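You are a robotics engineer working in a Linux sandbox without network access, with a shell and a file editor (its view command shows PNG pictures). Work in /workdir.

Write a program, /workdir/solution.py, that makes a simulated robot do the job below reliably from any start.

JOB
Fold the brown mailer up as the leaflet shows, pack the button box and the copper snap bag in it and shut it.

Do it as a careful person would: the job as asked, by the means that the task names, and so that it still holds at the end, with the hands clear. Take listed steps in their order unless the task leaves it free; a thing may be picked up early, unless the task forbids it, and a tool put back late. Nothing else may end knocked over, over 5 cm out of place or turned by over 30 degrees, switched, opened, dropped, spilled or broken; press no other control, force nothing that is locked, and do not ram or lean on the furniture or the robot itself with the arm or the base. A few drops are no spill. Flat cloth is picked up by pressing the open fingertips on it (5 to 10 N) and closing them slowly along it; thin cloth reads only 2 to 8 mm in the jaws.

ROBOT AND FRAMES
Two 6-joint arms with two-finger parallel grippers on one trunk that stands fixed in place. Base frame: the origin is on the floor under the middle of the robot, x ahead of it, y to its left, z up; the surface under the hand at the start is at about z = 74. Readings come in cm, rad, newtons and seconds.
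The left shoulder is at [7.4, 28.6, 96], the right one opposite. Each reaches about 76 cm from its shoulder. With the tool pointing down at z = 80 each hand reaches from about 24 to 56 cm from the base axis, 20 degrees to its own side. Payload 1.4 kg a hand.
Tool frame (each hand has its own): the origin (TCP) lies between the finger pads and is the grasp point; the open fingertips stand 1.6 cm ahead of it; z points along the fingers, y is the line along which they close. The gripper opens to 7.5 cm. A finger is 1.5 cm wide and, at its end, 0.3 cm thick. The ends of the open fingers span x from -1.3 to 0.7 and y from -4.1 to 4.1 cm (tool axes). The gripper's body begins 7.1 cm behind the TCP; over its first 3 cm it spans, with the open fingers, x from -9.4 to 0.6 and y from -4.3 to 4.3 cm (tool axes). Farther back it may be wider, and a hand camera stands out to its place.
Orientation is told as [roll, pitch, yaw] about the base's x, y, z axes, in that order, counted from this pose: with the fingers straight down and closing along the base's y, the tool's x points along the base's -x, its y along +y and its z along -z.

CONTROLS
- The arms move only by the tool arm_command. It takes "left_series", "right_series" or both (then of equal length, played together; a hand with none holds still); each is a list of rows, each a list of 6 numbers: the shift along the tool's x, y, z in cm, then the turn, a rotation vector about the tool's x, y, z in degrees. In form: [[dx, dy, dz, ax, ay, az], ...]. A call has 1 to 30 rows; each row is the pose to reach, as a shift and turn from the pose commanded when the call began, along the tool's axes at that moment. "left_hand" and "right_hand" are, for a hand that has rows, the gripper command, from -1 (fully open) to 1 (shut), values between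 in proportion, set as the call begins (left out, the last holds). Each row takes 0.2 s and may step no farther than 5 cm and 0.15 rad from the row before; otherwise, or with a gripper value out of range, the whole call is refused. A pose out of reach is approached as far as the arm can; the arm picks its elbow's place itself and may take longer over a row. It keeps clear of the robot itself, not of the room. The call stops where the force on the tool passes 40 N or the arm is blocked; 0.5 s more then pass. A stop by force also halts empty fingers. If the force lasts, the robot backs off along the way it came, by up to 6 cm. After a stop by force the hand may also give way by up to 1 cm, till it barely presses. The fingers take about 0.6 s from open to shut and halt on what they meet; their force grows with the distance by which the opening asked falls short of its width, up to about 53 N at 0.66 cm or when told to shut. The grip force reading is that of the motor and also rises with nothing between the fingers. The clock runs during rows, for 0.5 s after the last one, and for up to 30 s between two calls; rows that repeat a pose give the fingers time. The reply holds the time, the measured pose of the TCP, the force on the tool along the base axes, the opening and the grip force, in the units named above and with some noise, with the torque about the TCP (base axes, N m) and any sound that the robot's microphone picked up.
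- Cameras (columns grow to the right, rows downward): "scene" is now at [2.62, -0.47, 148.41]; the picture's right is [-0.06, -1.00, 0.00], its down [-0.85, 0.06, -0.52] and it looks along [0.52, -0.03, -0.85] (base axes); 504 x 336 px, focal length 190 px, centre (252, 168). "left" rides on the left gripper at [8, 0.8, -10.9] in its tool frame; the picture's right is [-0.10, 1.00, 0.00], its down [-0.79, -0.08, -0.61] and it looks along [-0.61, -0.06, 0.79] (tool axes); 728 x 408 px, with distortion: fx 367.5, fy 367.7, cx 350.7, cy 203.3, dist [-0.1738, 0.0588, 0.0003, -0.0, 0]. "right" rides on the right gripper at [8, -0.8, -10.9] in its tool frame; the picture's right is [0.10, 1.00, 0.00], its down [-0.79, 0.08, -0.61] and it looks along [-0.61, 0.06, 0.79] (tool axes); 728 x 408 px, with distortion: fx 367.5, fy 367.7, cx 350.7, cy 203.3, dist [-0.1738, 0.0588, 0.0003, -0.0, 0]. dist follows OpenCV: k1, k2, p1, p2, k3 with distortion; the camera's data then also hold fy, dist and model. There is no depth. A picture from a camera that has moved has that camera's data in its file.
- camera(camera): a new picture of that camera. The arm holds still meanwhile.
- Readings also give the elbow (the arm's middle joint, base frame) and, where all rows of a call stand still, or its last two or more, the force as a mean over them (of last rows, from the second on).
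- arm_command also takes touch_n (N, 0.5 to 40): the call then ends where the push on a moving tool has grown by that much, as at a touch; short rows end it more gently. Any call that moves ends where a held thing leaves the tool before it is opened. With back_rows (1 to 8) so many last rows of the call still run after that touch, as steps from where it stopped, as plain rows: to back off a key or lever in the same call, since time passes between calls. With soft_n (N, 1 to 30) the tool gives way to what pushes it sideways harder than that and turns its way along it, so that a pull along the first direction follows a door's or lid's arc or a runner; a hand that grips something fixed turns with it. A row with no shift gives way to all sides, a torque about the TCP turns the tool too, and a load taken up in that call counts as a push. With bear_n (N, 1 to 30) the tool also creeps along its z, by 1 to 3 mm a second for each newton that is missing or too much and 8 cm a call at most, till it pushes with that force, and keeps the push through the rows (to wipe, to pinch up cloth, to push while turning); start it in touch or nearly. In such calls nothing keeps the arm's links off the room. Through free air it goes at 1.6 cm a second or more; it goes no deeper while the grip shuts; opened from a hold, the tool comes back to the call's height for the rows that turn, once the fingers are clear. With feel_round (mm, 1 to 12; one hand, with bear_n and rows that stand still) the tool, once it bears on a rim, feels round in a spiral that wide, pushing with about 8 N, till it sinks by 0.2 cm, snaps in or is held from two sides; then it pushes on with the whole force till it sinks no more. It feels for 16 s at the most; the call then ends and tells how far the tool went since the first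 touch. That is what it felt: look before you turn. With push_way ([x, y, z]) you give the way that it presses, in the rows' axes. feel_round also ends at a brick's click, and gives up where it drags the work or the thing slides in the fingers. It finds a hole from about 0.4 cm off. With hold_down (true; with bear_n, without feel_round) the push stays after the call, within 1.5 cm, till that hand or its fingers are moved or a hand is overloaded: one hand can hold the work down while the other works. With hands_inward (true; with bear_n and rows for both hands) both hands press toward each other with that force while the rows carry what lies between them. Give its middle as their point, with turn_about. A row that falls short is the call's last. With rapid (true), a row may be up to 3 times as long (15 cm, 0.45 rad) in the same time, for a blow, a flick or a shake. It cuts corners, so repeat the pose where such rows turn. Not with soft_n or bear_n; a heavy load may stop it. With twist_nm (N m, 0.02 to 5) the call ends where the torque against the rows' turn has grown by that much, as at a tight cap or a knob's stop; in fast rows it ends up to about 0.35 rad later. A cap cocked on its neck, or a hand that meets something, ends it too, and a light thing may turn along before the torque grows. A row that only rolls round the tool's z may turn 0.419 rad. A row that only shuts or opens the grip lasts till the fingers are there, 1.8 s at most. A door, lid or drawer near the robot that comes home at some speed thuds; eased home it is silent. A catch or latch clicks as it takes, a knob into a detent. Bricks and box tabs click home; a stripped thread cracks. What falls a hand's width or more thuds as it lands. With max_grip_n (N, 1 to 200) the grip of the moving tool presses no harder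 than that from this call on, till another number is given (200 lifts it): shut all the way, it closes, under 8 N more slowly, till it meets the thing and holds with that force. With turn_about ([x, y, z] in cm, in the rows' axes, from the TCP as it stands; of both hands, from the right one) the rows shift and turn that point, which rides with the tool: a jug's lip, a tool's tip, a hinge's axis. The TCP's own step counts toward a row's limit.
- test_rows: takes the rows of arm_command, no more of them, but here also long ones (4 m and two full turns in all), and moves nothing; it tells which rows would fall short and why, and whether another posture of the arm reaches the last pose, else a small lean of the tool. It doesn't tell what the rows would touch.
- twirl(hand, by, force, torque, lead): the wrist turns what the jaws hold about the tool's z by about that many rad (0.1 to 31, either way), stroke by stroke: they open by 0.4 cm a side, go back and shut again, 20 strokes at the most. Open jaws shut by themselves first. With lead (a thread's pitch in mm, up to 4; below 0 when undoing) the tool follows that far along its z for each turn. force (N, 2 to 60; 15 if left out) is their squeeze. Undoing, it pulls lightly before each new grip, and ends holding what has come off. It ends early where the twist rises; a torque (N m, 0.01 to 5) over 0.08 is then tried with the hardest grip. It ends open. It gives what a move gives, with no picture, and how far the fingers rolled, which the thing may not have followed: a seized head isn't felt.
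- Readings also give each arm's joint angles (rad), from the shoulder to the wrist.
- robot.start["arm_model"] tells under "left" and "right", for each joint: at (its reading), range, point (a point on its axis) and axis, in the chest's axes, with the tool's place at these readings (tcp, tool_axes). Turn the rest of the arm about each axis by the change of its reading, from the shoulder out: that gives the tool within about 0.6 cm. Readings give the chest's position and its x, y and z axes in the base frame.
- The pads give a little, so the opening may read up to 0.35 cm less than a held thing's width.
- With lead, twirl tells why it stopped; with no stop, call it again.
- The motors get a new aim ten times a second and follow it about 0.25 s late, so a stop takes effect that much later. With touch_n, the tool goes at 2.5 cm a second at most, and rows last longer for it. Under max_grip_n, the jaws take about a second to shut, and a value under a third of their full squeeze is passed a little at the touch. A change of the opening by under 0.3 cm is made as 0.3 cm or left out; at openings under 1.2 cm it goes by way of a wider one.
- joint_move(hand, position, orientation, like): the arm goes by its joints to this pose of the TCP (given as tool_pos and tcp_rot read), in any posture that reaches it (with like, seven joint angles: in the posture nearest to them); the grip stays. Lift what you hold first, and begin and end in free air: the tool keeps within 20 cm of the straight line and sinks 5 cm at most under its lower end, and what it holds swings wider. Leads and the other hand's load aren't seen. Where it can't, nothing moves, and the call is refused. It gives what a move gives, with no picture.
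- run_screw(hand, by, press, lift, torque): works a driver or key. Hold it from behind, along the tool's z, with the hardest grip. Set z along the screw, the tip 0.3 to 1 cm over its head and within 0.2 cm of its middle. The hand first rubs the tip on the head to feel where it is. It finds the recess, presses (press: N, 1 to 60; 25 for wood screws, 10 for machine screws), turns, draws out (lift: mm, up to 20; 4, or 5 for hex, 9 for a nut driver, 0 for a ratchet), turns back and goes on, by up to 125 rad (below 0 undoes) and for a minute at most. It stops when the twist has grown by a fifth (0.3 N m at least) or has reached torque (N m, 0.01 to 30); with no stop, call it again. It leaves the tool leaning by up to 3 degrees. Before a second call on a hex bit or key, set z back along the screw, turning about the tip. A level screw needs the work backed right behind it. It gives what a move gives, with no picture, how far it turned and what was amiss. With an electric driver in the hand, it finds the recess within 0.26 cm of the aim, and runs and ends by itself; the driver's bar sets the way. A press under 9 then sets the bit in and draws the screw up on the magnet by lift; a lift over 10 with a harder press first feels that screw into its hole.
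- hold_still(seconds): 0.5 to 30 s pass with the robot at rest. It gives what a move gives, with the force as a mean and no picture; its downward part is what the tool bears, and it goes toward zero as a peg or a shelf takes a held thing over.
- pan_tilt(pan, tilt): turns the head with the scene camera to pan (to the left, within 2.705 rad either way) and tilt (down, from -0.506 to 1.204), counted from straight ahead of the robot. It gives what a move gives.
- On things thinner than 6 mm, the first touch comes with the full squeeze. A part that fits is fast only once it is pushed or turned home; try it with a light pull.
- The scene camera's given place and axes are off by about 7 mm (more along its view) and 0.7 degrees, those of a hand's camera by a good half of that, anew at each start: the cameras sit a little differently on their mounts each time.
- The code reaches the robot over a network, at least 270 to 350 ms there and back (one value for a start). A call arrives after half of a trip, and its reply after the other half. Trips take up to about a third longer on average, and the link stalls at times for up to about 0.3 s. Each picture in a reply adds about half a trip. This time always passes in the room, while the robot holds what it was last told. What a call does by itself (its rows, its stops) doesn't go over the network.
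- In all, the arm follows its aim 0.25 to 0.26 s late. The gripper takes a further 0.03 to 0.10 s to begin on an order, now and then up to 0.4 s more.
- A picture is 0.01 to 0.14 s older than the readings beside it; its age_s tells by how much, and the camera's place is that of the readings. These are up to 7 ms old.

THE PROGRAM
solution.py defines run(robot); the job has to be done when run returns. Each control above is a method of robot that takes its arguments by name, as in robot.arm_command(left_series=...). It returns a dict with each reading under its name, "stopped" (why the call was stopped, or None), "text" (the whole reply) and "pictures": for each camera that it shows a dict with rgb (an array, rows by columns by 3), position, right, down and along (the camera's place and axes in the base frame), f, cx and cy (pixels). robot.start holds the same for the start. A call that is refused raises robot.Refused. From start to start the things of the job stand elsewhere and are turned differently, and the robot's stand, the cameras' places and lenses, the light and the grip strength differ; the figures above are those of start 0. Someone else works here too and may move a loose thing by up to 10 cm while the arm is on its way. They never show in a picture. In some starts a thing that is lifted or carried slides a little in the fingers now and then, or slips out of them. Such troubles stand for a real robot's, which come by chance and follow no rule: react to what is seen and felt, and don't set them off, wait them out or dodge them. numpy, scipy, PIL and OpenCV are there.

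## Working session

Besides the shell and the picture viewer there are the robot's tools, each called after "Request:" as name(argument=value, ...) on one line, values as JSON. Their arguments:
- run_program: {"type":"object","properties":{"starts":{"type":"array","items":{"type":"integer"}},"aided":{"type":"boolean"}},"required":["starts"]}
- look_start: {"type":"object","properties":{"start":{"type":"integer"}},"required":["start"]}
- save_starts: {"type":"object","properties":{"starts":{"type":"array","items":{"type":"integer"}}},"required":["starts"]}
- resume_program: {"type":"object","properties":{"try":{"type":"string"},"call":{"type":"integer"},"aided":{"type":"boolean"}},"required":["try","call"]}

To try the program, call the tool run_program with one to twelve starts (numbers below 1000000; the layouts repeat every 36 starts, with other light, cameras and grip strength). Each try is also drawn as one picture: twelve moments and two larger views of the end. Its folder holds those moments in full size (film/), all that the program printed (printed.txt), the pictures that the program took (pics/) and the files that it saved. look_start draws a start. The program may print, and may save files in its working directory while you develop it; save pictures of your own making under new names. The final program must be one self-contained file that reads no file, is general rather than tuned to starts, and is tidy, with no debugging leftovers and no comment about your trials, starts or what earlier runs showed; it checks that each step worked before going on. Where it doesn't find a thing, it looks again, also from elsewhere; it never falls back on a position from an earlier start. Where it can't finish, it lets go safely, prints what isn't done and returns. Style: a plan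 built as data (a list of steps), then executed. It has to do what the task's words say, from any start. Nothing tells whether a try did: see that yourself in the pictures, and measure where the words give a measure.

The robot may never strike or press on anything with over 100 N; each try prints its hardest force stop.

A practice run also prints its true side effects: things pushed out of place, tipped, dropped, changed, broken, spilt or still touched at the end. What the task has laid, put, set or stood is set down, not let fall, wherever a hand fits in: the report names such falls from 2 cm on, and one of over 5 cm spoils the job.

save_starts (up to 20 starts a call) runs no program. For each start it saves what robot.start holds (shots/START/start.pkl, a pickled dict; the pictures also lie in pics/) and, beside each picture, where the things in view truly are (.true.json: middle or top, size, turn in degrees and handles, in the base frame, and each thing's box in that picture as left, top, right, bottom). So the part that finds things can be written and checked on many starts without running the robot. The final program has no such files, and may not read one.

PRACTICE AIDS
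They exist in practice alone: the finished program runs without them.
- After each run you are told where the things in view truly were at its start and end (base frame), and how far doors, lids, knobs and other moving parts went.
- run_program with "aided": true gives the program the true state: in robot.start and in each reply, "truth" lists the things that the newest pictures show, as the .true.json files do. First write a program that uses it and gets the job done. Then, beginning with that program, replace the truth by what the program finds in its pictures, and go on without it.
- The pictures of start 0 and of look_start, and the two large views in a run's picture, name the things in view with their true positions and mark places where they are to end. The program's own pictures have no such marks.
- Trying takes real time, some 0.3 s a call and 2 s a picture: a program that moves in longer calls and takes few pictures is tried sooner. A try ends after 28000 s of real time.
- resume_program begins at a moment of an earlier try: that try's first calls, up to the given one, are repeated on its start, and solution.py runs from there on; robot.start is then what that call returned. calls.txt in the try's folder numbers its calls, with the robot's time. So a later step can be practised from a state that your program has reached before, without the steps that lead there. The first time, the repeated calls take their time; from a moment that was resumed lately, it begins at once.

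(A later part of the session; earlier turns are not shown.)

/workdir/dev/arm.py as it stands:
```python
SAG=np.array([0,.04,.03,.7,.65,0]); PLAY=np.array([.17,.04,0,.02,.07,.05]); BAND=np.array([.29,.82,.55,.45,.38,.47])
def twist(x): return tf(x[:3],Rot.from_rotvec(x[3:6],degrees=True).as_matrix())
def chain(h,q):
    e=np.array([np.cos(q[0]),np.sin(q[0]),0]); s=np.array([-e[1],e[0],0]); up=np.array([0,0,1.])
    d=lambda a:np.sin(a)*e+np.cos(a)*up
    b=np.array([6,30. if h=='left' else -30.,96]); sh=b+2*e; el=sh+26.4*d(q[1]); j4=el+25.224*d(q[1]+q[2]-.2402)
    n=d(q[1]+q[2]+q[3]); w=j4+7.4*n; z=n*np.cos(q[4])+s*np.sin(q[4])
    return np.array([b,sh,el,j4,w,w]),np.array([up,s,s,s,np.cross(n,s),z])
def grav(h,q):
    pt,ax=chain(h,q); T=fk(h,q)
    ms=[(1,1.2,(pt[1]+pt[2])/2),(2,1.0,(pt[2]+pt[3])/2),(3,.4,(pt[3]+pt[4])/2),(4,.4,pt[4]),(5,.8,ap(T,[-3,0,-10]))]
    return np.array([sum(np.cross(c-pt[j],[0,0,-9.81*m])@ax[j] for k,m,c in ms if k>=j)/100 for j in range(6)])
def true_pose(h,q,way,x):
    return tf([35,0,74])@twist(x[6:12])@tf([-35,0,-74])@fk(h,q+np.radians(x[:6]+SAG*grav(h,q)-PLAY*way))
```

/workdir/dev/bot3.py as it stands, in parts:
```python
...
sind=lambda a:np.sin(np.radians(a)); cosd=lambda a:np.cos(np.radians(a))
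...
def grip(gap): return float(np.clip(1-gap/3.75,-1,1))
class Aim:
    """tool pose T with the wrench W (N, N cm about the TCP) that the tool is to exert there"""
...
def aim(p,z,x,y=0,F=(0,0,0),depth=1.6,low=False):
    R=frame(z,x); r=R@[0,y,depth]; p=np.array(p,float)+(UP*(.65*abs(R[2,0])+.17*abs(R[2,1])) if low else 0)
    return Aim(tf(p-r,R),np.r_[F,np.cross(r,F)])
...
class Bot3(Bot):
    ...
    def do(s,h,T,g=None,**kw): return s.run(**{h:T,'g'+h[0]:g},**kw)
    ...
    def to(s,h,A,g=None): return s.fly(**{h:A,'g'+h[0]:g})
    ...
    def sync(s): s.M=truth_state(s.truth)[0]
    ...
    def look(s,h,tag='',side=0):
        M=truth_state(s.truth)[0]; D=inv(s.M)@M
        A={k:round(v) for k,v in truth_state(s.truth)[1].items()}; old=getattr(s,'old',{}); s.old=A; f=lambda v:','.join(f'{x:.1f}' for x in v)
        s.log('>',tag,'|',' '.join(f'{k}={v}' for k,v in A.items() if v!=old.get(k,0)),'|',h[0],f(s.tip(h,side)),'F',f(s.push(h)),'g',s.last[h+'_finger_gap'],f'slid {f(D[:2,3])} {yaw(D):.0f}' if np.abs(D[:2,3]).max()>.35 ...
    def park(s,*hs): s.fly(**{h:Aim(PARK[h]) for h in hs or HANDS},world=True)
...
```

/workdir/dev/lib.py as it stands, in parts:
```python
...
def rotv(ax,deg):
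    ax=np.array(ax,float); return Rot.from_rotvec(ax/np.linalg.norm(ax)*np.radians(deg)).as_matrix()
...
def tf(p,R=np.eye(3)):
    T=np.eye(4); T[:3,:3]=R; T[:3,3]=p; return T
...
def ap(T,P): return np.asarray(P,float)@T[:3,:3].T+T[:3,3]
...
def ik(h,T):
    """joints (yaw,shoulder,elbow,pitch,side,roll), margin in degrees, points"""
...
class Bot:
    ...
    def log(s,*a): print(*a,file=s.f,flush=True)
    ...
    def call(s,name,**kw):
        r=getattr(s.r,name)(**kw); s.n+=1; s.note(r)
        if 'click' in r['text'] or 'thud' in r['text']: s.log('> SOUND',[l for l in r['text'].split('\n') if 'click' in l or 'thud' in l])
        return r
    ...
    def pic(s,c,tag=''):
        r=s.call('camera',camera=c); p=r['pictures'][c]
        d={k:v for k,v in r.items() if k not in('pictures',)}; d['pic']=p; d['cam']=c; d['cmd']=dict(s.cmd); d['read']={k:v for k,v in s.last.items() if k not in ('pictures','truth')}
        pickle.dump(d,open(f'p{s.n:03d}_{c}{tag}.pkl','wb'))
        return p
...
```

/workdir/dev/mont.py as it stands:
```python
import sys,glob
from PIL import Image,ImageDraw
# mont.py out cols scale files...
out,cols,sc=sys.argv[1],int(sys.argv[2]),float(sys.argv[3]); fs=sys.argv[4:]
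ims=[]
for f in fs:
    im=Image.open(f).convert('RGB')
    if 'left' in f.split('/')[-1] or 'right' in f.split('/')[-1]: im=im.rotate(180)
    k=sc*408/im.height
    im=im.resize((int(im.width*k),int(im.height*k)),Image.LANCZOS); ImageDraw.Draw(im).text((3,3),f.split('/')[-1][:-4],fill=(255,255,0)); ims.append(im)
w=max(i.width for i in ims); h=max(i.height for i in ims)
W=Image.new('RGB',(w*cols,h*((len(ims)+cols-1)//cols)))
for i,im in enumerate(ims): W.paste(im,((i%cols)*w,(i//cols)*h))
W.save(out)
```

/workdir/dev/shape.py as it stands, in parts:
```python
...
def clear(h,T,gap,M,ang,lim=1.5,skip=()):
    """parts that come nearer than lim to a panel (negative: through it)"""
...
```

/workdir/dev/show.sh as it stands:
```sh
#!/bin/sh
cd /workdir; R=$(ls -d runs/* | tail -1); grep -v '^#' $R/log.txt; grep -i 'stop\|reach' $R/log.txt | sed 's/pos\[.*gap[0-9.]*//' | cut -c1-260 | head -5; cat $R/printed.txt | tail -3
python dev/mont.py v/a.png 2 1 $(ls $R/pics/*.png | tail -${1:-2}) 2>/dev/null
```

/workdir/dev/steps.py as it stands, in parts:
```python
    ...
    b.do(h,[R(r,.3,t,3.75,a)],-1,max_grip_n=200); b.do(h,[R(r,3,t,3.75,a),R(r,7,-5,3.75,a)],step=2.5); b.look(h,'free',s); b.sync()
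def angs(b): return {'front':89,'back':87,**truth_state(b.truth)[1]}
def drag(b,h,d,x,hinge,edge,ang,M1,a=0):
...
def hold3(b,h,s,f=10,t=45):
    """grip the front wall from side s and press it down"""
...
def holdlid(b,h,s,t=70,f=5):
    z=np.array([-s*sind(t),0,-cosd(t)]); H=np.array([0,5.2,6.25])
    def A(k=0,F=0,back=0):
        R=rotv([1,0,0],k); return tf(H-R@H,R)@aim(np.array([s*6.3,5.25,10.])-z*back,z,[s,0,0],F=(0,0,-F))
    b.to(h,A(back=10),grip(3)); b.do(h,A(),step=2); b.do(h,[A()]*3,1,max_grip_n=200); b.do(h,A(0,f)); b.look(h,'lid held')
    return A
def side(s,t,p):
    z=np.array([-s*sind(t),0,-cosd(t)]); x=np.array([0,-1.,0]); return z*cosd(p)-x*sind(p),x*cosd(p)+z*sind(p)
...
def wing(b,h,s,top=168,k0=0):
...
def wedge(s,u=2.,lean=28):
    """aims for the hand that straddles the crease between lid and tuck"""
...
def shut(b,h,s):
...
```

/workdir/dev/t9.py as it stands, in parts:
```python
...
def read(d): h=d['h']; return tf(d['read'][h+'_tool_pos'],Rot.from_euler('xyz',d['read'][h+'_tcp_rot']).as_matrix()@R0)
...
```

Request:
resume_program(try="067_start31", call=178, aided=true)

```text
start 31: the program ran to its end; ended at 589 s after 40 calls; force stops 0; side effects: none; picture: runs/069_start31/film.png
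truly, at the start (base frame, cm): brown mailer middle [46.1, 10.5, 74.1], turned 17.0 degrees; button box middle [44.4, -37.6, 74.9], turned -140.0 degrees; brown mailer inside top [46.0, 10.9, 74.3], turned 17.0 degrees; copper snap bag middle [41.7, 44.8, 74.9], turned 41.0 degrees; knurled mast rod middle [31.5, -51.0, 81.0], turned -90.0 degrees; plain mast rod middle [31.5, -56.5, 81.0], turned -90.0 degrees; teal thread cone middle [41.5, -49.2, 79.6], turned 120.0 degrees; peg block middle [31.5, -56.0, 75.2], turned -90.0 degrees; brown mailer left lid wing middle [31.8, 23.1, 74.1], turned to 0.0 degrees (shut 90.0, open 0.0); orange thread cone middle [41.5, -58.5, 79.6], turned -20.0 degrees; brown mailer left back ear middle [33.5, 15.0, 74.1], turned to 0.0 degrees (shut 90.0, open 0.0); black thumb nut middle [31.5, -61.5, 76.1], turned -90.0 degrees; brown mailer lid middle [41.3, 26.0, 74.1], turned to -0.0 degrees (shut 90.0, open 0.0); brown mailer tuck flap middle [39.1, 33.3, 74.1], turned to -0.0 degrees (shut 90.0, open 0.0); purple thread cone middle [51.0, -49.2, 79.6], turned 50.0 degrees; brown mailer back wall middle [43.7, 18.3, 74.1], turned to -0.0 degrees (shut 90.0, open 0.0)
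truly, at the end (base frame, cm): brown mailer middle [43.6, 0.2, 74.1], turned -89.0 degrees; button box middle [44.4, -37.6, 74.9], turned -140.0 degrees; brown mailer inside top [44.0, 0.2, 74.3], turned -89.0 degrees; copper snap bag middle [41.7, 44.8, 74.9], turned 41.0 degrees; knurled mast rod middle [31.5, -51.0, 81.0], turned -90.0 degrees; plain mast rod middle [31.5, -56.5, 81.0], turned -90.0 degrees; teal thread cone middle [41.5, -49.2, 79.6], turned 120.0 degrees; peg block middle [31.5, -56.0, 75.2], turned -90.0 degrees; orange thread cone middle [41.5, -58.5, 79.6], turned -20.0 degrees; black thumb nut middle [31.5, -61.5, 76.1], turned -90.0 degrees; purple thread cone middle [51.0, -49.2, 79.6], turned 50.0 degrees; yellow thread cone middle [51.0, -58.5, 79.6], turned -90.0 degrees; brown mailer right wall top middle [43.7, -8.3, 80.3], turned to 77.7 degrees (shut 90.0, open 0.0); brown mailer left wall top middle [43.5, 8.8, 80.2], turned to 93.1 degrees (shut 90.0, open 0.0); brown mailer left lid wing middle [46.7, 7.8, 85.3], turned to 93.4 degrees (shut 90.0, open 0.0); brown mailer right lid wing middle [46.9, -7.1, 85.3], turned to 99.4 degrees (shut 90.0, open 0.0)
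truly, parts that move: brown mailer left lid wing turns from 90 (shut) to 0 (open) degrees: 0 at the start, -1.9 to 158.9 on the way, 93.4 at the end; brown mailer left back ear turns from 90 (shut) to 0 (open) degrees: 0 at the start, 0 to 0 on the way, 0 at the end; brown mailer lid turns from 90 (shut) to 0 (open) degrees: -0 at the start, -4.8 to 5 on the way, -1 at the end; brown mailer tuck flap turns from 90 (shut) to 0 (open) degrees: -0 at the start, -0 to 168 on the way, 100 at the end; brown mailer back wall turns from 90 (shut) to 0 (open) degrees: -0 at the start, -0 to 91.2 on the way, 89.2 at the end; brown mailer left wall top turns from 90 (shut) to 0 (open) degrees: 93.4 at the start, 93.1 to 93.4 on the way, 93.1 at the end; brown mailer right lid wing turns from 90 (shut) to 0 (open) degrees: 1.3 at the start, 1.2 to 169.5 on the way, 99.4 at the end; brown mailer right wall top turns from 90 (shut) to 0 (open) degrees: 77.7 at the start, 77.7 to 77.7 on the way, 77.7 at the end
```

```bash
sh /workdir/dev/show.sh 4
```

```text
> lid held | front=91 back=90 tuck=21 outerR=90 topR=78 innerR=102 wingR=1 outerL=90 topL=93 innerL=86 wingL=1 | l -6.2,5.1,10.0 F -0.2,-0.2,-5.2 g 0.22  
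> tuck 60 | tuck=57 | r 3.1,2.1,18.9 F -0.8,-1.0,-2.4 g 0.0  
> tuck 105 | tuck=103 | r 3.2,1.4,15.7 F -1.1,1.0,-3.5 g 0.0  
> tuck 140 | lid=1 tuck=134 | r 3.1,2.3,14.1 F -2.9,4.8,-3.9 g 0.0  
> tuck 175 | lid=4 tuck=168 wingL=-2 | r 3.0,4.5,13.1 F -0.6,2.6,-1.2 g 0.0 slid 0.0,0.0 2 
> held |  | r 3.0,4.6,13.1 F -0.5,2.4,-1.1 g 0.0 slid 0.0,0.0 2 
> off | lid=2 tuck=100 wingL=-1 | r 12.0,1.2,20.3 F 0.3,-0.4,-0.2 g 0.0  
> wing 90 | front=90 lid=-1 wingR=89 wingL=1 | r 8.1,1.4,11.7 F -1.4,0.0,0.3 g 0.0 slid -0.2,-0.4 -1 
> wing 168 | lid=0 wingR=170 wingL=0 | r 4.5,4.0,11.6 F -1.0,0.7,-0.2 g 0.0  
> held | wingR=169 | r 4.4,4.0,11.6 F -0.7,0.5,-0.1 g 0.0  
> off | wingR=100 | r 14.3,0.9,11.8 F 0.5,-0.5,0.3 g 0.0  
> released |  | r 14.4,0.9,11.8 F 0.3,-0.5,0.3 g 0.0  
> hold |  | r 3.8,-5.1,4.4 F 0.3,-0.2,-10.1 g 0.26  
> wing 90 | front=91 back=91 lid=5 wingR=99 wingL=84 | l -8.4,1.7,11.8 F 3.0,0.2,0.3 g 0.0  
> wing 168 | front=90 back=89 lid=-5 wingL=159 | l -4.7,4.3,11.7 F 2.7,1.8,-0.7 g 0.0  
> held |  | l -4.6,4.3,11.7 F 2.3,1.5,-0.6 g 0.0  
> off | lid=-1 wingL=94 | l -14.4,0.9,11.8 F -0.0,-0.0,0.1 g 0.0  
> end | wingL=93 | r 38.1,-16.7,21.5 F 0.0,-0.0,0.0 g 1.96  
> call 40
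```

```bash
cd /workdir/dev; cat >> steps.py <<'EOF'
def onwedge(b,h,s):
    front,back=wedge(s)
    b.to(h,tf([0,.5,5])@front(0,100,-3,4.4,3.3),grip(4.4)); b.do(h,front(0,100,-3,4.4,3.3),step=2); b.look(h,'on',-1)
    b.do(h,[front(2,110,-3,3.6,3.3,12,12)]*2,grip(3.6)); b.look(h,'wedge',-1)
EOF
cat > e18.py <<'EOF'
def run(robot):
    b=Bot3(robot,31); b.pic('scene'); b.sync()
    onwedge(b,'right',1)
    shut(b,'right',1); b.park(); b.pic('scene'); b.call('hold_still',seconds=10); b.pic('scene'); b.look('right','end')
EOF
sh mk.sh lib.py model.py arm.py shape.py bot3.py steps.py e18.py
```

```text
(no output)
```

Request:
resume_program(try="069_start31", call=218, aided=true)

```text
start 31: the program ran to its end; ended at 638 s after 18 calls; force stops 0; side effects: none; picture: runs/070_start31/film.png
truly, at the start (base frame, cm): brown mailer middle [46.1, 10.5, 74.1], turned 17.0 degrees; button box middle [44.4, -37.6, 74.9], turned -140.0 degrees; brown mailer inside top [46.0, 10.9, 74.3], turned 17.0 degrees; copper snap bag middle [41.7, 44.8, 74.9], turned 41.0 degrees; knurled mast rod middle [31.5, -51.0, 81.0], turned -90.0 degrees; plain mast rod middle [31.5, -56.5, 81.0], turned -90.0 degrees; teal thread cone middle [41.5, -49.2, 79.6], turned 120.0 degrees; peg block middle [31.5, -56.0, 75.2], turned -90.0 degrees; brown mailer left lid wing middle [31.8, 23.1, 74.1], turned to 0.0 degrees (shut 90.0, open 0.0); orange thread cone middle [41.5, -58.5, 79.6], turned -20.0 degrees; brown mailer left back ear middle [33.5, 15.0, 74.1], turned to 0.0 degrees (shut 90.0, open 0.0); black thumb nut middle [31.5, -61.5, 76.1], turned -90.0 degrees; brown mailer lid middle [41.3, 26.0, 74.1], turned to -0.0 degrees (shut 90.0, open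 0.0); brown mailer tuck flap middle [39.1, 33.3, 74.1], turned to -0.0 degrees (shut 90.0, open 0.0); purple thread cone middle [51.0, -49.2, 79.6], turned 50.0 degrees; brown mailer back wall middle [43.7, 18.3, 74.1], turned to -0.0 degrees (shut 90.0, open 0.0)
truly, at the end (base frame, cm): button box middle [44.4, -37.6, 74.9], turned -140.0 degrees; copper snap bag middle [41.7, 44.8, 74.9], turned 41.0 degrees; knurled mast rod middle [31.5, -51.0, 81.0], turned -90.0 degrees; plain mast rod middle [31.5, -56.5, 81.0], turned -90.0 degrees; teal thread cone middle [41.5, -49.2, 79.6], turned 120.0 degrees; peg block middle [31.5, -56.0, 75.2], turned -90.0 degrees; orange thread cone middle [41.5, -58.5, 79.6], turned -20.0 degrees; black thumb nut middle [31.5, -61.5, 76.1], turned -90.0 degrees; purple thread cone middle [51.0, -49.2, 79.6], turned 50.0 degrees; yellow thread cone middle [51.0, -58.5, 79.6], turned -90.0 degrees; brown mailer right wall top middle [42.5, -9.5, 80.3], turned to 77.7 degrees (shut 90.0, open 0.0); brown mailer right lid wing middle [42.1, -8.3, 80.5], turned to 99.3 degrees (shut 90.0, open 0.0); brown mailer right outer wall middle [42.5, -9.9, 77.2], turned to 89.7 degrees (shut 90.0, open 0.0); brown mailer right inner wall middle [42.5, -9.2, 77.4], turned to 101.5 degrees (shut 90.0, open 0.0); brown mailer left wall top middle [43.4, 7.5, 80.2], turned to 93.1 degrees (shut 90.0, open 0.0); brown mailer left lid wing middle [42.9, 6.6, 80.5], turned to 93.3 degrees (shut 90.0, open 0.0)
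truly, parts that move: brown mailer left lid wing turns from 90 (shut) to 0 (open) degrees: 0 at the start, -1.9 to 158.9 on the way, 93.3 at the end; brown mailer left back ear turns from 90 (shut) to 0 (open) degrees: 0 at the start, 0 to 0 on the way, 0 at the end; brown mailer lid turns from 90 (shut) to 0 (open) degrees: -0 at the start, -4.8 to 91.5 on the way, 62.4 at the end; brown mailer tuck flap turns from 90 (shut) to 0 (open) degrees: -0 at the start, -0 to 168 on the way, 105.8 at the end; brown mailer back wall turns from 90 (shut) to 0 (open) degrees: -0 at the start, -0 to 91.3 on the way, 91.2 at the end; brown mailer left wall top turns from 90 (shut) to 0 (open) degrees: 93.4 at the start, 93.1 to 93.4 on the way, 93.1 at the end; brown mailer right lid wing turns from 90 (shut) to 0 (open) degrees: 1.3 at the start, 1.2 to 169.5 on the way, 99.3 at the end; brown mailer right wall top turns from 90 (shut) to 0 (open) degrees: 77.7 at the start, 77.6 to 77.7 on the way, 77.7 at the end
```

```bash
sh /workdir/dev/show.sh 4
```

```text
LIMIT fly right [99.   55.93 -1.82 -4.2  60.91 58.84]
> on | front=90 back=89 tuck=105 outerR=90 topR=78 innerR=102 wingR=99 outerL=90 topL=93 innerL=86 wingL=93 | r 2.0,6.1,15.6 F -0.3,0.3,-0.4 g 4.36  
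> wedge | back=90 lid=6 tuck=116 | r 2.1,4.5,14.3 F 0.1,0.2,-2.0 g 3.59  
> lid 30 | back=91 lid=22 | r 2.1,0.3,13.2 F -0.6,1.5,-4.2 g 3.61  
> lid 55 | lid=46 | r 1.8,-0.8,10.7 F 0.8,-0.2,-0.2 g 3.61 slid -0.3,1.1 -1 
> lid 70 | lid=59 | r 1.8,-0.8,9.0 F -0.3,1.1,-1.9 g 3.59 slid -0.3,1.9 -1 
> rolled | lid=75 tuck=102 | r 1.8,-3.2,8.3 F 0.9,-1.3,-0.2 g 3.56 slid 0.0,0.6 -4 
> 85 | lid=87 tuck=99 | r 2.1,-3.8,6.7 F -0.2,-0.1,-2.6 g 3.56 slid 0.4,0.4 -4 
> 90 | front=89 lid=92 | r 2.3,-3.9,6.2 F -0.6,0.1,-6.1 g 3.56 slid 0.6,0.2 -4 
> held |  | r 2.2,-4.0,6.2 F -0.5,0.1,-6.0 g 3.56 slid 0.6,0.2 -4 
> off | lid=62 tuck=106 | r 2.0,-3.5,12.2 F 0.1,-0.1,0.5 g 3.56 slid 1.2,-0.7 -4 
> end |  | r 38.1,-16.9,21.6 F -0.0,0.0,-0.2 g 3.56 slid 1.2,-0.7 -4 
```

```bash
cd /workdir/dev; cat >> steps.py <<'EOF'
def tuck(b,h,s,top=100,M=13.5):
    def at(k,M=0,rad=4.3,u=3.,up=0):
        d=np.array([0,-sind(k),cosd(k)]); n=np.array([0,-cosd(k),-sind(k)])
        return aim([s*u,5.25,16.2+up]+rad*d-(.45+.3*abs(cosd(k)))*n,*side(s,62,np.interp(k,[0,130],[8,44])),F=M/rad*n)
    b.to(h,at(-10,u=12,up=6),1); b.do(h,[at(-10,up=4),at(-10)],step=2)
    b.do(h,[at(k,M) for k in np.linspace(10,top,8)]); b.look(h,'tuck')
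    b.call('hold_still',seconds=5); b.look(h,'held')
    b.do(h,[at(80,6),at(60),at(45),at(45,u=12,up=3)],step=2.5); b.look(h,'off')
def onwedge(b,h,s,th=60):
    front,back=wedge(s)
    b.to(h,tf([0,.5,4])@front(0,th,10,4.6,3.7),grip(4.6)); b.do(h,front(0,th,10,4.6,3.7),step=2); b.look(h,'on',-1)
    b.do(h,[front(6,t,np.interp(t,[60,110],[10,0]),4.6,3.7,np.interp(t,[60,100],[2,13.5])) for t in (70,80,90,100,110)]); b.look(h,'down',-1)
    b.do(h,[front(8,112,-3,3.9,3.6,14,13)]*2,grip(3.9)); b.look(h,'wedge',-1)
def shut(b,h,s):
    front,back=wedge(s); ph=lambda k:np.interp(k,[8,30,70],[-3,2,34])
    def at(k):
        A=front(k,112,ph(k),3.9,3.6); F=np.array([0,.3,-15.5/(9.93*sind(k)+3.6*sind(k+112))]); B=front(k,112,ph(k),3.9,3.6,1); 
        r=ap(A.T,[0,0,1.6])-A.T[:3,3]; return Aim(A.T,np.r_[F,np.cross(r,F)])
    for k0,k1 in ((15,30),(38,55),(62,70)):
        b.do(h,[at(k) for k in np.linspace(k0,k1,3)]); b.look(h,f'lid {k1}')
    b.do(h,[back(72,15,3.9,2.8,2),back(74,5,3.9,2.8,2)]); b.look(h,'rolled')
    b.do(h,[back(k,5,3.9,2.8,3) for k in (80,85)]); b.look(h,'85')
    b.do(h,back(90,5,3.9,2.8,8)); b.look(h,'90')
    b.call('hold_still',seconds=8); b.look(h,'held')
    b.do(h,back(90,5,3.9,2.8,0,6),step=2); b.look(h,'off')
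EOF
cat > e17.py <<'EOF'
def run(robot):
    b=Bot3(robot,31); b.pic('scene'); b.sync()
    A=holdlid(b,'left',-1); tuck(b,'right',1); wing(b,'right',1,155); b.pic('scene')
    b.do('left',A()); b.do('left',[A()]*2,grip(3)); b.do('left',A(back=10),step=2.5); b.look('right','released'); b.sync()
    rel=hold3(b,'right',1); wing(b,'left',-1); rel(); b.park('left'); b.pic('scene'); b.look('right','end'); b.log('> call',b.n); b.sync()
    onwedge(b,'right',1)
    shut(b,'right',1); b.park(); b.pic('scene'); b.call('hold_still',seconds=20); b.pic('scene'); b.look('right','end')
EOF
sh mk.sh lib.py model.py arm.py shape.py bot3.py steps.py e17.py
```

```text
(no output)
```

Request:
resume_program(try="067_start31", call=178, aided=true)

```text
start 31: the program ran to its end; ended at 639 s after 53 calls; force stops 0; side effects: none; picture: runs/071_start31/film.png
truly, at the start (base frame, cm): brown mailer middle [46.1, 10.5, 74.1], turned 17.0 degrees; button box middle [44.4, -37.6, 74.9], turned -140.0 degrees; brown mailer inside top [46.0, 10.9, 74.3], turned 17.0 degrees; copper snap bag middle [41.7, 44.8, 74.9], turned 41.0 degrees; knurled mast rod middle [31.5, -51.0, 81.0], turned -90.0 degrees; plain mast rod middle [31.5, -56.5, 81.0], turned -90.0 degrees; teal thread cone middle [41.5, -49.2, 79.6], turned 120.0 degrees; peg block middle [31.5, -56.0, 75.2], turned -90.0 degrees; brown mailer left lid wing middle [31.8, 23.1, 74.1], turned to 0.0 degrees (shut 90.0, open 0.0); orange thread cone middle [41.5, -58.5, 79.6], turned -20.0 degrees; brown mailer left back ear middle [33.5, 15.0, 74.1], turned to 0.0 degrees (shut 90.0, open 0.0); black thumb nut middle [31.5, -61.5, 76.1], turned -90.0 degrees; brown mailer lid middle [41.3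, 26.0, 74.1], turned to -0.0 degrees (shut 90.0, open 0.0); brown mailer tuck flap middle [39.1, 33.3, 74.1], turned to -0.0 degrees (shut 90.0, open 0.0); purple thread cone middle [51.0, -49.2, 79.6], turned 50.0 degrees; brown mailer back wall middle [43.7, 18.3, 74.1], turned to -0.0 degrees (shut 90.0, open 0.0)
truly, at the end (base frame, cm): brown mailer middle [45.2, 3.1, 74.1], turned -72.0 degrees; button box middle [44.4, -37.6, 74.9], turned -140.0 degrees; brown mailer inside top [45.6, 3.2, 74.3], turned -72.0 degrees; copper snap bag middle [41.7, 44.8, 74.9], turned 41.0 degrees; knurled mast rod middle [31.5, -51.0, 81.0], turned -90.0 degrees; plain mast rod middle [31.5, -56.5, 81.0], turned -90.0 degrees; teal thread cone middle [41.5, -49.2, 79.6], turned 120.0 degrees; peg block middle [31.5, -56.0, 75.2], turned -90.0 degrees; orange thread cone middle [41.5, -58.5, 79.6], turned -20.0 degrees; black thumb nut middle [31.5, -61.5, 76.1], turned -90.0 degrees; purple thread cone middle [51.0, -49.2, 79.6], turned 50.0 degrees; brown mailer left lid wing middle [46.0, 13.4, 85.2], turned to 33.1 degrees (shut 90.0, open 0.0); brown mailer left wall top middle [42.6, 11.2, 80.2], turned to 93.0 degrees (shut 90.0, open 0.0); yellow thread cone middle [51.0, -58.5, 79.6], turned -90.0 degrees; brown mailer left outer wall middle [42.5, 11.5, 77.2], turned to 89.6 degrees (shut 90.0, open 0.0); brown mailer tuck flap middle [47.7, 3.9, 91.4], turned to 63.5 degrees (shut 90.0, open 0.0)
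truly, parts that move: brown mailer left lid wing turns from 90 (shut) to 0 (open) degrees: 0 at the start, 0 to 60.4 on the way, 33.1 at the end; brown mailer left back ear turns from 90 (shut) to 0 (open) degrees: 0 at the start, 0 to 0 on the way, 0 at the end; brown mailer lid turns from 90 (shut) to 0 (open) degrees: -0 at the start, -1.5 to 12.1 on the way, -0.2 at the end; brown mailer tuck flap turns from 90 (shut) to 0 (open) degrees: -0 at the start, -0 to 113.1 on the way, 63.5 at the end; brown mailer back wall turns from 90 (shut) to 0 (open) degrees: -0 at the start, -0 to 91.3 on the way, 90.7 at the end; brown mailer left wall top turns from 90 (shut) to 0 (open) degrees: 93.4 at the start, 93 to 93.4 on the way, 93 at the end; brown mailer right lid wing turns from 90 (shut) to 0 (open) degrees: 1.3 at the start, 1.3 to 155 on the way, 90.5 at the end; brown mailer right wall top turns from 90 (shut) to 0 (open) degrees: 77.7 at the start, 77.6 to 77.7 on the way, 77.6 at the end
```

```bash
sh /workdir/dev/show.sh 2
```

```text
> lid held | front=91 back=90 tuck=21 outerR=90 topR=78 innerR=102 wingR=1 outerL=90 topL=93 innerL=86 wingL=1 | l -6.2,5.1,10.1 F -0.0,-0.1,-5.0 g 0.22  
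> tuck | tuck=96 | r 3.0,1.5,16.3 F 0.4,-0.6,-2.9 g 0.0  
> held | tuck=97 | r 3.1,1.5,16.2 F 0.5,-0.9,-2.8 g 0.0  
> off | tuck=56 | r 12.1,2.7,22.6 F 0.5,-0.8,-0.2 g 0.0  
> wing 90 | wingR=88 wingL=2 | r 8.3,1.6,11.7 F -2.5,0.2,0.1 g 0.0 slid -0.0,-0.4 -1 
> wing 155 | wingR=155 wingL=1 | r 4.9,3.1,11.7 F -1.7,1.1,-0.1 g 0.0  
> held | front=90 wingR=154 | r 4.8,3.1,11.7 F -0.9,0.7,0.2 g 0.0  
> off | wingR=91 | r 14.3,0.7,11.9 F 0.7,-0.6,0.3 g 0.0  
> released |  | r 14.4,0.7,11.9 F 0.4,-0.5,0.3 g 0.0  
> hold |  | r 3.9,-5.3,4.5 F 0.4,-0.2,-10.0 g 0.26  
> wing 90 | front=91 back=91 lid=12 tuck=53 wingL=30 | l -9.1,2.9,12.5 F 5.7,0.0,-0.8 g 0.0  
> wing 168 | lid=2 wingL=60 | l -6.8,6.5,12.4 F 7.9,1.6,-2.0 g 0.0 slid 0.6,0.2 -4 
> held |  | l -6.8,6.5,12.4 F 7.6,1.3,-1.8 g 0.0 slid 0.6,0.2 -4 
> off | lid=1 tuck=51 wingL=33 | l -14.3,0.8,11.8 F -1.2,-1.0,0.3 g 0.0 slid 0.2,-0.4 -0 
> end | front=90 | r 9.6,-4.8,10.4 F 0.2,-0.0,0.3 g 1.96  {'body/wingR': 0.3}
> call 37
> on | lid=0 tuck=50 | r 2.1,6.5,18.8 F 0.0,-0.0,0.1 g 4.55 slid -2.6,2.2 16 
> down | lid=5 tuck=102 | r 1.6,7.3,16.2 F 0.2,-0.8,-2.3 g 4.55 slid -2.6,2.3 16 
> wedge | lid=10 tuck=113 wingR=90 | r 2.2,4.4,14.9 F -0.6,-0.2,-3.0 g 3.85 slid -2.7,2.2 16 
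> lid 30 | lid=0 tuck=64 | r 2.5,-0.6,11.2 F -0.2,0.2,-0.1 g 3.85 slid -2.7,2.3 17 
> lid 55 |  | r 2.6,-2.7,8.4 F -0.1,0.1,-0.1 g 3.85 slid -2.7,2.3 17 {'body/tuck': 0.2}
> lid 70 |  | r 2.8,-3.4,5.9 F 0.4,-0.5,1.2 g 3.85 slid -2.7,2.3 17 
> rolled |  | r 2.7,-4.8,7.1 F 0.3,-0.2,0.8 g 3.85 slid -2.7,2.3 17 {'body/tuck': 0.1}
> 85 |  | r 3.1,-5.2,5.6 F -0.2,0.2,-0.5 g 3.85 slid -2.7,2.3 17 {'body/tuck': 0.4}
> 90 |  | r 4.7,-7.1,3.2 F -0.1,0.0,-0.8 g 3.85 slid -2.7,2.3 17 {'body/tuck': 0.5}
> held |  | r 4.8,-7.2,3.1 F -0.1,0.0,-0.6 g 3.85 slid -2.7,2.3 17 
> off |  | r 2.0,-3.8,12.0 F 0.3,-0.3,0.6 g 3.85 slid -2.7,2.3 17 {'body/tuck': 0.3}
> end |  | r 38.2,-16.2,21.6 F 0.1,-0.0,0.0 g 3.85 slid -2.7,2.3 17 
```

```bash
cd /workdir/dev; cat >> steps.py <<'EOF'
def ontuck(s,t=60):
    z=np.array([-s*sind(t),0,-cosd(t)]); H=np.array([0,5.2,6.25]); C=np.array([0,5.2,16.2])
    def A(th,k=0,F=0,back=0,M=0):
        R=rotv([1,0,0],k); Q=rotv([1,0,0],th); a=tf(C-Q@C,Q)@aim(np.array([s*4.3,5.2,19.1])-z*back,z,[s,0,0])
        f=np.array([0,0,-F]); return tf(H-R@H,R)@Aim(a.T,np.r_[f,np.cross(C+[s*4.3,0,0]-a.T[:3,3],f)+[M,0,0]])
    return A
def holdtuck(b,h,s,f=5):
    A=ontuck(s); th=angs(b)['tuck']
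    b.to(h,A(th,back=9),grip(3.5)); b.do(h,A(th),step=2); b.do(h,[A(th)]*3,1,max_grip_n=200); b.do(h,A(th,F=f)); b.look(h,'tuck held')
    def release(): b.do(h,A(th)); b.do(h,[A(th)]*2,grip(3)); b.do(h,A(th,back=9),step=2.5)
    return release
def rolltuck(b,h,s,top=98,f=5):
    A=ontuck(s)
    b.do(h,[A(t,0,f,M=13) for t in (40,55)],rstep=.14); b.look(h,'55')
    b.do(h,[A(t,0,f,M=13) for t in (70,85,top)],rstep=.14); b.look(h,'top')
    b.call('hold_still',seconds=5); b.look(h,'held')
    b.do(h,[A(80,0,3,M=7),A(62)],rstep=.14); b.do(h,[A(62)]*2,grip(3)); b.do(h,A(62,back=9),step=2.5); b.look(h,'off')
EOF
cat > t16.py <<'EOF'
for f in 'lib model arm shape bot3 steps'.split(): exec(open(f'/workdir/dev/{f}.py').read())
M=tf([43.5,0,74],rotv(UP,-90)); A=ontuck(1)
for th,bk in ((0,9),(0,0),(20,9),(20,0),(60,0),(60,9),(100,0)):
    T=M@A(th,back=bk).T; q,m,p=ik('right',T); print(th,T[:3,3],m,p[3],ap(T,[8.7,0,-12]),clear('right',T,.3,M,dict(front=90,back=90,outerR=90,topR=90,innerR=90,outerL=90,topL=90,innerL=90,wingR=92,wingL=92,tuck=th,fearR=90,bearR=90,fearL=90,bearL=90)))
EOF
python t16.py
cat > e17.py <<'EOF'
def run(robot):
    b=Bot3(robot,31); b.pic('scene'); b.sync()
    rel=holdtuck(b,'left',-1); wing(b,'right',1,158); rel(); b.sync()
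    rel=holdtuck(b,'right',1); wing(b,'left',-1,158); b.park('left'); rolltuck(b,'right',1)
    b.park(); b.pic('scene'); b.look('right','end'); b.log('> call',b.n); b.sync()
    onwedge(b,'right',1)
    shut(b,'right',1); b.park(); b.pic('scene'); b.call('hold_still',seconds=20); b.pic('scene'); b.look('right','end')
EOF
sh mk.sh lib.py model.py arm.py shape.py bot3.py steps.py e17.py
```

```text
0 [ 48.7  -13.48  98.4 ] [142.22  84.85  56.99  22.32  28.51  39.41] [ 48.7  -25.68 110.53] [ 48.7  -28.22  96.87] {}
0 [48.7  -5.69 93.9 ] [132.16  84.49  68.1   49.21  31.58  57.54] [ 48.7  -17.89 106.03] [ 48.7  -20.43  92.37] {'finger/tuck': -1.0}
20 [ 45.9  -13.48  97.91] [141.11 100.7   70.    55.89  30.94  39.93] [ 41.75 -25.68 109.3 ] [ 46.42 -28.22  96.46] {}
20 [47.43 -5.69 93.68] [130.    97.69  67.57  78.18  37.58  55.08] [ 43.29 -17.89 105.07] [ 47.96 -20.43  92.23] {'finger/tuck': -1.0}
60 [45.5  -5.69 92.05] [125.32 100.42  33.74  38.04  48.79  42.38] [ 34.99 -17.89  98.11] [ 46.82 -20.43  91.28] {'finger/tuck': -1.0}
60 [ 41.6  -13.48  94.3 ] [138.23  88.41  22.47  48.64  36.74  35.76] [ 31.1  -25.68 100.36] [ 42.93 -28.22  93.53] {}
100 [45.06 -5.69 89.56] [123.92  64.92  32.55 -23.65  51.86  22.94] [ 33.11 -17.89  87.45] [ 46.57 -20.43  89.82] {'finger/tuck': -1.0, 'finger/wingR': -0.4}
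```

Request:
resume_program(try="067_start31", call=178, aided=true)

```text
start 31: the program crashed; ended at 481 s after 3 calls; force stops 0; side effects: none; picture: runs/072_start31/film.png
truly, at the start (base frame, cm): brown mailer middle [46.1, 10.5, 74.1], turned 17.0 degrees; button box middle [44.4, -37.6, 74.9], turned -140.0 degrees; brown mailer inside top [46.0, 10.9, 74.3], turned 17.0 degrees; copper snap bag middle [41.7, 44.8, 74.9], turned 41.0 degrees; knurled mast rod middle [31.5, -51.0, 81.0], turned -90.0 degrees; plain mast rod middle [31.5, -56.5, 81.0], turned -90.0 degrees; teal thread cone middle [41.5, -49.2, 79.6], turned 120.0 degrees; peg block middle [31.5, -56.0, 75.2], turned -90.0 degrees; brown mailer left lid wing middle [31.8, 23.1, 74.1], turned to 0.0 degrees (shut 90.0, open 0.0); orange thread cone middle [41.5, -58.5, 79.6], turned -20.0 degrees; brown mailer left back ear middle [33.5, 15.0, 74.1], turned to 0.0 degrees (shut 90.0, open 0.0); black thumb nut middle [31.5, -61.5, 76.1], turned -90.0 degrees; brown mailer lid middle [41.3, 26.0, 74.1], turned to -0.0 degrees (shut 90.0, open 0.0); brown mailer tuck flap middle [39.1, 33.3, 74.1], turned to -0.0 degrees (shut 90.0, open 0.0); purple thread cone middle [51.0, -49.2, 79.6], turned 50.0 degrees; brown mailer back wall middle [43.7, 18.3, 74.1], turned to -0.0 degrees (shut 90.0, open 0.0)
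truly, at the end (base frame, cm): brown mailer middle [43.4, 0.2, 74.1], turned -89.0 degrees; button box middle [44.4, -37.6, 74.9], turned -140.0 degrees; brown mailer inside top [43.8, 0.2, 74.3], turned -89.0 degrees; copper snap bag middle [41.7, 44.8, 74.9], turned 41.0 degrees; knurled mast rod middle [31.5, -51.0, 81.0], turned -90.0 degrees; plain mast rod middle [31.5, -56.5, 81.0], turned -90.0 degrees; teal thread cone middle [41.5, -49.2, 79.6], turned 120.0 degrees; peg block middle [31.5, -56.0, 75.2], turned -90.0 degrees; orange thread cone middle [41.5, -58.5, 79.6], turned -20.0 degrees; black thumb nut middle [31.5, -61.5, 76.1], turned -90.0 degrees; purple thread cone middle [51.0, -49.2, 79.6], turned 50.0 degrees; yellow thread cone middle [51.0, -58.5, 79.6], turned -90.0 degrees; brown mailer left lid wing middle [48.6, 10.2, 85.2], turned to 1.2 degrees (shut 90.0, open 0.0); brown mailer left wall top middle [43.3, 8.7, 80.2], turned to 93.4 degrees (shut 90.0, open 0.0); brown mailer right lid wing middle [48.9, -9.6, 85.2], turned to 1.3 degrees (shut 90.0, open 0.0); brown mailer right wall top middle [43.5, -8.3, 80.3], turned to 77.7 degrees (shut 90.0, open 0.0)
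truly, parts that move: brown mailer left lid wing turns from 90 (shut) to 0 (open) degrees: 0 at the start, 0 to 1.2 on the way, 1.2 at the end; brown mailer left back ear turns from 90 (shut) to 0 (open) degrees: 0 at the start, 0 to 0 on the way, 0 at the end; brown mailer lid turns from 90 (shut) to 0 (open) degrees: -0 at the start, -0 to -0 on the way, -0 at the end; brown mailer tuck flap turns from 90 (shut) to 0 (open) degrees: -0 at the start, -0 to -0 on the way, -0 at the end; brown mailer back wall turns from 90 (shut) to 0 (open) degrees: -0 at the start, -0 to -0 on the way, -0 at the end; brown mailer left wall top turns from 90 (shut) to 0 (open) degrees: 93.4 at the start, 93.4 to 93.4 on the way, 93.4 at the end; brown mailer right lid wing turns from 90 (shut) to 0 (open) degrees: 1.3 at the start, 1.3 to 1.3 on the way, 1.3 at the end; brown mailer right wall top turns from 90 (shut) to 0 (open) degrees: 77.7 at the start, 77.7 to 77.7 on the way, 77.7 at the end
Traceback (most recent call last):
  File "solution.py", line 508, in run
    rel=holdtuck(b,'left',-1); wing(b,'right',1,158); rel(); b.sync()
  File "solution.py", line 496, in holdtuck
    A=ontuck(s); th=angs(b)['tuck']
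                    ~~~~~~~^^^^^^^^
KeyError: 'tuck'
```

```bash
sh /workdir/dev/show.sh 2
```

```text
    A=ontuck(s); th=angs(b)['tuck']
                    ~~~~~~~^^^^^^^^
KeyError: 'tuck'
```

```bash
cd /workdir/dev; cat > t16.py <<'EOF'
for f in 'lib model arm shape bot3 steps'.split(): exec(open(f'/workdir/dev/{f}.py').read())
M=tf([43.5,0,74],rotv(UP,-90))
for t in (60,70,80,85):
  A=ontuck(1,t)
  for th,bk in ((0,9),(20,9),(20,0),(60,9),(85,0),(100,0)):
    T=M@A(th,back=bk).T; q,m,p=ik('right',T); print(t,th,bk,m,clear('right',T,.3,M,dict(front=90,back=90,outerR=90,topR=90,innerR=90,outerL=90,topL=90,innerL=90,wingR=92,wingL=92,tuck=th,fearR=90,bearR=90,fearL=90,bearL=90),skip=[('finger','tuck')]))
EOF
python t16.py
```

```text
60 0 9 [142.22  84.85  56.99  22.32  28.51  39.41] {}
60 20 9 [141.11 100.7   70.    55.89  30.94  39.93] {}
60 20 0 [130.    97.69  67.57  78.18  37.58  55.08] {}
60 60 9 [138.23  88.41  22.47  48.64  36.74  35.76] {}
60 85 0 [123.78  80.25  28.04  -3.57  52.16  30.5 ] {'finger/wingR': 0.9}
60 100 0 [123.92  64.92  32.55 -23.65  51.86  22.94] {'finger/wingR': -0.4}
70 0 9 [145.83  83.27  63.4   26.36  18.12  34.29] {}
70 20 9 [145.5   99.72  68.89  58.5   18.99  34.53] {}
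70 20 0 [133.21  95.24  63.73  86.34  26.52  58.13] {}
70 60 9 [144.75  98.85  28.49  46.78  20.87  32.15] {}
70 85 0 [129.13  78.66  32.05  -1.51  36.83  30.55] {'finger/wingR': 0.7}
70 100 0 [129.22  66.34  35.65 -18.42  36.63  22.83] {'finger/wingR': -1.0}
80 0 9 [147.52  78.54  65.74  24.82   8.02  25.25] {}
80 20 9 [147.47  91.46  71.58  55.08   7.84  25.09] {}
80 20 0 [135.73  90.95  59.77  67.18  16.26  67.58] {}
80 60 9 [147.37  97.    37.58  51.51   7.47  26.07] {}
80 85 0 [133.25  76.37  37.8    1.29  22.73  31.01] {'finger/wingR': 0.5}
80 100 0 [133.3   67.47  40.39 -11.23  22.61  21.9 ] {'finger/wingR': -1.0}
85 0 9 [146.6   72.95  62.14  13.89   3.2   12.32] {}
85 20 9 [146.48  84.47  77.99  40.9    2.71  10.31] {}
85 20 0 [136.7   87.31  57.52  49.94  11.82  78.38] {}
85 60 9 [146.26  92.68  45.14  66.83   1.61  13.98] {}
85 85 0 [134.83  74.9   41.23   2.58  16.16  31.63] {'finger/wingR': 0.4}
85 100 0 [134.86  67.97  43.26  -6.52  16.08  20.67] {'finger/wingR': -1.1}
```

```bash
cd /workdir/dev; sed -i "s/{'front':89,'back':87,/{'front':89,'back':87,'tuck':58,/" steps.py
cat > e17.py <<'EOF'
def run(robot):
    b=Bot3(robot,31); b.pic('scene'); b.sync()
    A=holdlid(b,'left',-1); wing(b,'right',1,158); tuck(b,'right',1,103)
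    rel=holdtuck(b,'right',1,3)
    b.do('left',A()); b.do('left',[A()]*2,grip(3)); b.do('left',A(back=10),step=2.5); b.look('right','released')
    wing(b,'left',-1,158); rel()
    b.park(); b.pic('scene'); b.look('right','end'); b.log('> call',b.n); b.sync()
    onwedge(b,'right',1)
    shut(b,'right',1); b.park(); b.pic('scene'); b.call('hold_still',seconds=20); b.pic('scene'); b.look('right','end')
EOF
sh mk.sh lib.py model.py arm.py shape.py bot3.py steps.py e17.py
```

```text
(no output)
```

Request:
resume_program(try="067_start31", call=178, aided=true)

```text
start 31: the program ran to its end; ended at 646 s after 53 calls; force stops 0; side effects: none; picture: runs/073_start31/film.png
truly, at the start (base frame, cm): brown mailer middle [46.1, 10.5, 74.1], turned 17.0 degrees; button box middle [44.4, -37.6, 74.9], turned -140.0 degrees; brown mailer inside top [46.0, 10.9, 74.3], turned 17.0 degrees; copper snap bag middle [41.7, 44.8, 74.9], turned 41.0 degrees; knurled mast rod middle [31.5, -51.0, 81.0], turned -90.0 degrees; plain mast rod middle [31.5, -56.5, 81.0], turned -90.0 degrees; teal thread cone middle [41.5, -49.2, 79.6], turned 120.0 degrees; peg block middle [31.5, -56.0, 75.2], turned -90.0 degrees; brown mailer left lid wing middle [31.8, 23.1, 74.1], turned to 0.0 degrees (shut 90.0, open 0.0); orange thread cone middle [41.5, -58.5, 79.6], turned -20.0 degrees; brown mailer left back ear middle [33.5, 15.0, 74.1], turned to 0.0 degrees (shut 90.0, open 0.0); black thumb nut middle [31.5, -61.5, 76.1], turned -90.0 degrees; brown mailer lid middle [41.3, 26.0, 74.1], turned to -0.0 degrees (shut 90.0, open 0.0); brown mailer tuck flap middle [39.1, 33.3, 74.1], turned to -0.0 degrees (shut 90.0, open 0.0); purple thread cone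 middle [51.0, -49.2, 79.6], turned 50.0 degrees; brown mailer back wall middle [43.7, 18.3, 74.1], turned to -0.0 degrees (shut 90.0, open 0.0)
truly, at the end (base frame, cm): button box middle [44.4, -37.6, 74.9], turned -140.0 degrees; copper snap bag middle [41.7, 44.8, 74.9], turned 41.0 degrees; knurled mast rod middle [31.5, -51.0, 81.0], turned -90.0 degrees; plain mast rod middle [31.5, -56.5, 81.0], turned -90.0 degrees; teal thread cone middle [41.5, -49.2, 79.6], turned 120.0 degrees; peg block middle [31.5, -56.0, 75.2], turned -90.0 degrees; orange thread cone middle [41.5, -58.5, 79.6], turned -20.0 degrees; black thumb nut middle [31.5, -61.5, 76.1], turned -90.0 degrees; purple thread cone middle [51.0, -49.2, 79.6], turned 50.0 degrees; yellow thread cone middle [51.0, -58.5, 79.6], turned -90.0 degrees; brown mailer right wall top middle [41.6, -9.5, 80.3], turned to 77.7 degrees (shut 90.0, open 0.0); brown mailer right outer wall middle [41.6, -9.8, 77.2], turned to 89.7 degrees (shut 90.0, open 0.0); brown mailer right inner wall middle [41.6, -9.1, 77.4], turned to 101.5 degrees (shut 90.0, open 0.0); brown mailer right lid wing middle [41.6, -8.5, 78.2], turned to 93.1 degrees (shut 90.0, open 0.0); brown mailer left wall top middle [41.7, 7.6, 80.2], turned to 93.2 degrees (shut 90.0, open 0.0); brown mailer left outer wall middle [41.7, 7.9, 77.2], turned to 89.6 degrees (shut 90.0, open 0.0)
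truly, parts that move: brown mailer left lid wing turns from 90 (shut) to 0 (open) degrees: 0 at the start, 0 to 155.1 on the way, 90.6 at the end; brown mailer left back ear turns from 90 (shut) to 0 (open) degrees: 0 at the start, 0 to 0 on the way, 0 at the end; brown mailer lid turns from 90 (shut) to 0 (open) degrees: -0 at the start, -1.5 to 87.3 on the way, 87.3 at the end; brown mailer tuck flap turns from 90 (shut) to 0 (open) degrees: -0 at the start, -0 to 125.4 on the way, 92.3 at the end; brown mailer back wall turns from 90 (shut) to 0 (open) degrees: -0 at the start, -0 to 91.3 on the way, 91.3 at the end; brown mailer left wall top turns from 90 (shut) to 0 (open) degrees: 93.4 at the start, 93.2 to 93.4 on the way, 93.2 at the end; brown mailer right lid wing turns from 90 (shut) to 0 (open) degrees: 1.3 at the start, 1.3 to 159.2 on the way, 93.1 at the end; brown mailer right wall top turns from 90 (shut) to 0 (open) degrees: 77.7 at the start, 77.6 to 77.7 on the way, 77.7 at the end
```

```bash
sh /workdir/dev/show.sh 2
```

```text
> lid held | front=91 back=90 tuck=21 outerR=90 topR=78 innerR=102 wingR=1 outerL=90 topL=93 innerL=86 wingL=1 | l -6.2,5.1,9.9 F -0.3,-0.4,-5.2 g 0.22  
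> wing 90 | wingR=90 wingL=2 | r 8.2,1.6,11.7 F -1.4,-0.5,0.1 g 0.0 slid -0.1,-0.4 -1 
> wing 158 | wingR=159 wingL=1 | r 4.9,3.4,11.5 F -2.5,1.6,-0.2 g 0.0  
> held |  | r 4.8,3.4,11.6 F -2.1,1.3,-0.2 g 0.0  
> off | wingR=93 | r 14.5,0.7,11.7 F 0.0,-0.1,0.2 g 0.0  
> tuck | front=90 tuck=94 | r 3.0,1.3,16.3 F -0.6,0.8,-2.5 g 0.0 slid -0.1,-0.4 -1 
> held | tuck=95 wingL=2 | r 3.1,1.3,16.3 F -0.4,0.5,-2.2 g 0.0 slid -0.0,-0.4 -1 
> off | tuck=55 wingL=1 | r 11.8,2.6,22.9 F 1.4,-0.8,0.5 g 0.0  
> tuck held |  | r 4.2,2.7,17.8 F 0.2,-0.7,-3.4 g 0.22  
> released |  | r 4.2,2.7,17.8 F 0.1,-0.6,-3.4 g 0.22  
> wing 90 | wingL=91 | l -8.1,1.5,11.7 F 1.7,0.0,0.6 g 0.0 slid -0.1,-0.6 1 
> wing 158 | lid=1 tuck=56 wingL=155 | l -4.9,3.5,11.6 F 2.6,1.7,-0.4 g 0.0  
> held |  | l -4.7,3.4,11.6 F 1.3,0.9,-0.1 g 0.0  
> off | wingL=91 | l -14.3,0.8,11.6 F -0.5,-0.5,-0.2 g 0.0  
> end | tuck=54 | r 38.1,-16.5,21.6 F -0.1,-0.2,0.6 g 3.01  
> call 36
> on | lid=2 tuck=56 | r 1.8,6.6,19.3 F 0.0,0.0,0.0 g 4.62  
> down | back=91 lid=8 tuck=112 | r 1.9,5.8,15.2 F 0.1,0.8,-3.0 g 4.62  
> wedge | lid=10 | r 2.0,3.7,14.0 F 0.0,0.2,-2.3 g 3.94  
> lid 30 | lid=17 tuck=121 | r 1.9,0.9,13.1 F -0.6,0.0,-2.5 g 3.92  
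> lid 55 | lid=42 tuck=125 | r 1.8,-1.2,10.4 F 0.0,-0.1,-1.1 g 3.94  
> lid 70 | lid=62 tuck=124 | r 1.5,-1.9,8.1 F -0.5,1.2,-2.8 g 3.96  
> rolled | lid=67 tuck=106 | r 1.5,-2.8,8.8 F 1.0,-1.9,0.3 g 3.94  
> 85 | front=89 lid=86 tuck=93 | r 1.9,-3.8,6.8 F 0.4,-0.9,-1.9 g 3.92 slid 0.3,-0.6 -2 
> 90 | lid=87 | r 1.9,-3.8,6.8 F -0.6,-0.5,-9.1 g 3.89 slid 0.3,-0.6 -2 
> held |  | r 1.9,-3.8,6.8 F -0.5,-0.5,-8.9 g 3.89 slid 0.3,-0.6 -2 
> off | tuck=92 | r 2.1,-4.0,12.1 F 0.2,-0.1,0.6 g 3.89 slid 1.1,-1.8 -1 
> end |  | r 38.2,-16.9,21.6 F -0.0,0.0,0.0 g 3.89 slid 1.1,-1.8 -1 
#45 t605.3  r  stopped in row 1 (right hand): the held thing left the tool; the commanded pose is now the measured one
```

```bash
cd /workdir/dev; cat >> steps.py <<'EOF'
def press(b,h,s,f=10):
    A=lambda w,F=0:aim([0,-3,6.4+w],[-s*sind(20),0,-cosd(20)],[s,0,0],F=(0,0,-F),low=True)
    b.to(h,A(5),1); b.do(h,[A(.5),A(0,f)]); b.look(h,'pressed'); b.call('hold_still',seconds=4); b.look(h,'held'); b.do(h,[A(0),A(5)]); b.look(h,'off')
EOF
cat > e18.py <<'EOF'
def run(robot):
    b=Bot3(robot,31); b.M=tf([41.7,-1,74],rotv(UP,-90)); b.truth['brown mailer']=dict(centre=[41.7,-1,74],yaw=-90)
    press(b,'right',1); b.pic('right'); b.park(); b.pic('scene'); b.call('hold_still',seconds=30); b.pic('scene'); b.look('right','end'); print(b.truth.keys())
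EOF
sh mk.sh lib.py model.py arm.py shape.py bot3.py steps.py e18.py
```

```text
(no output)
```

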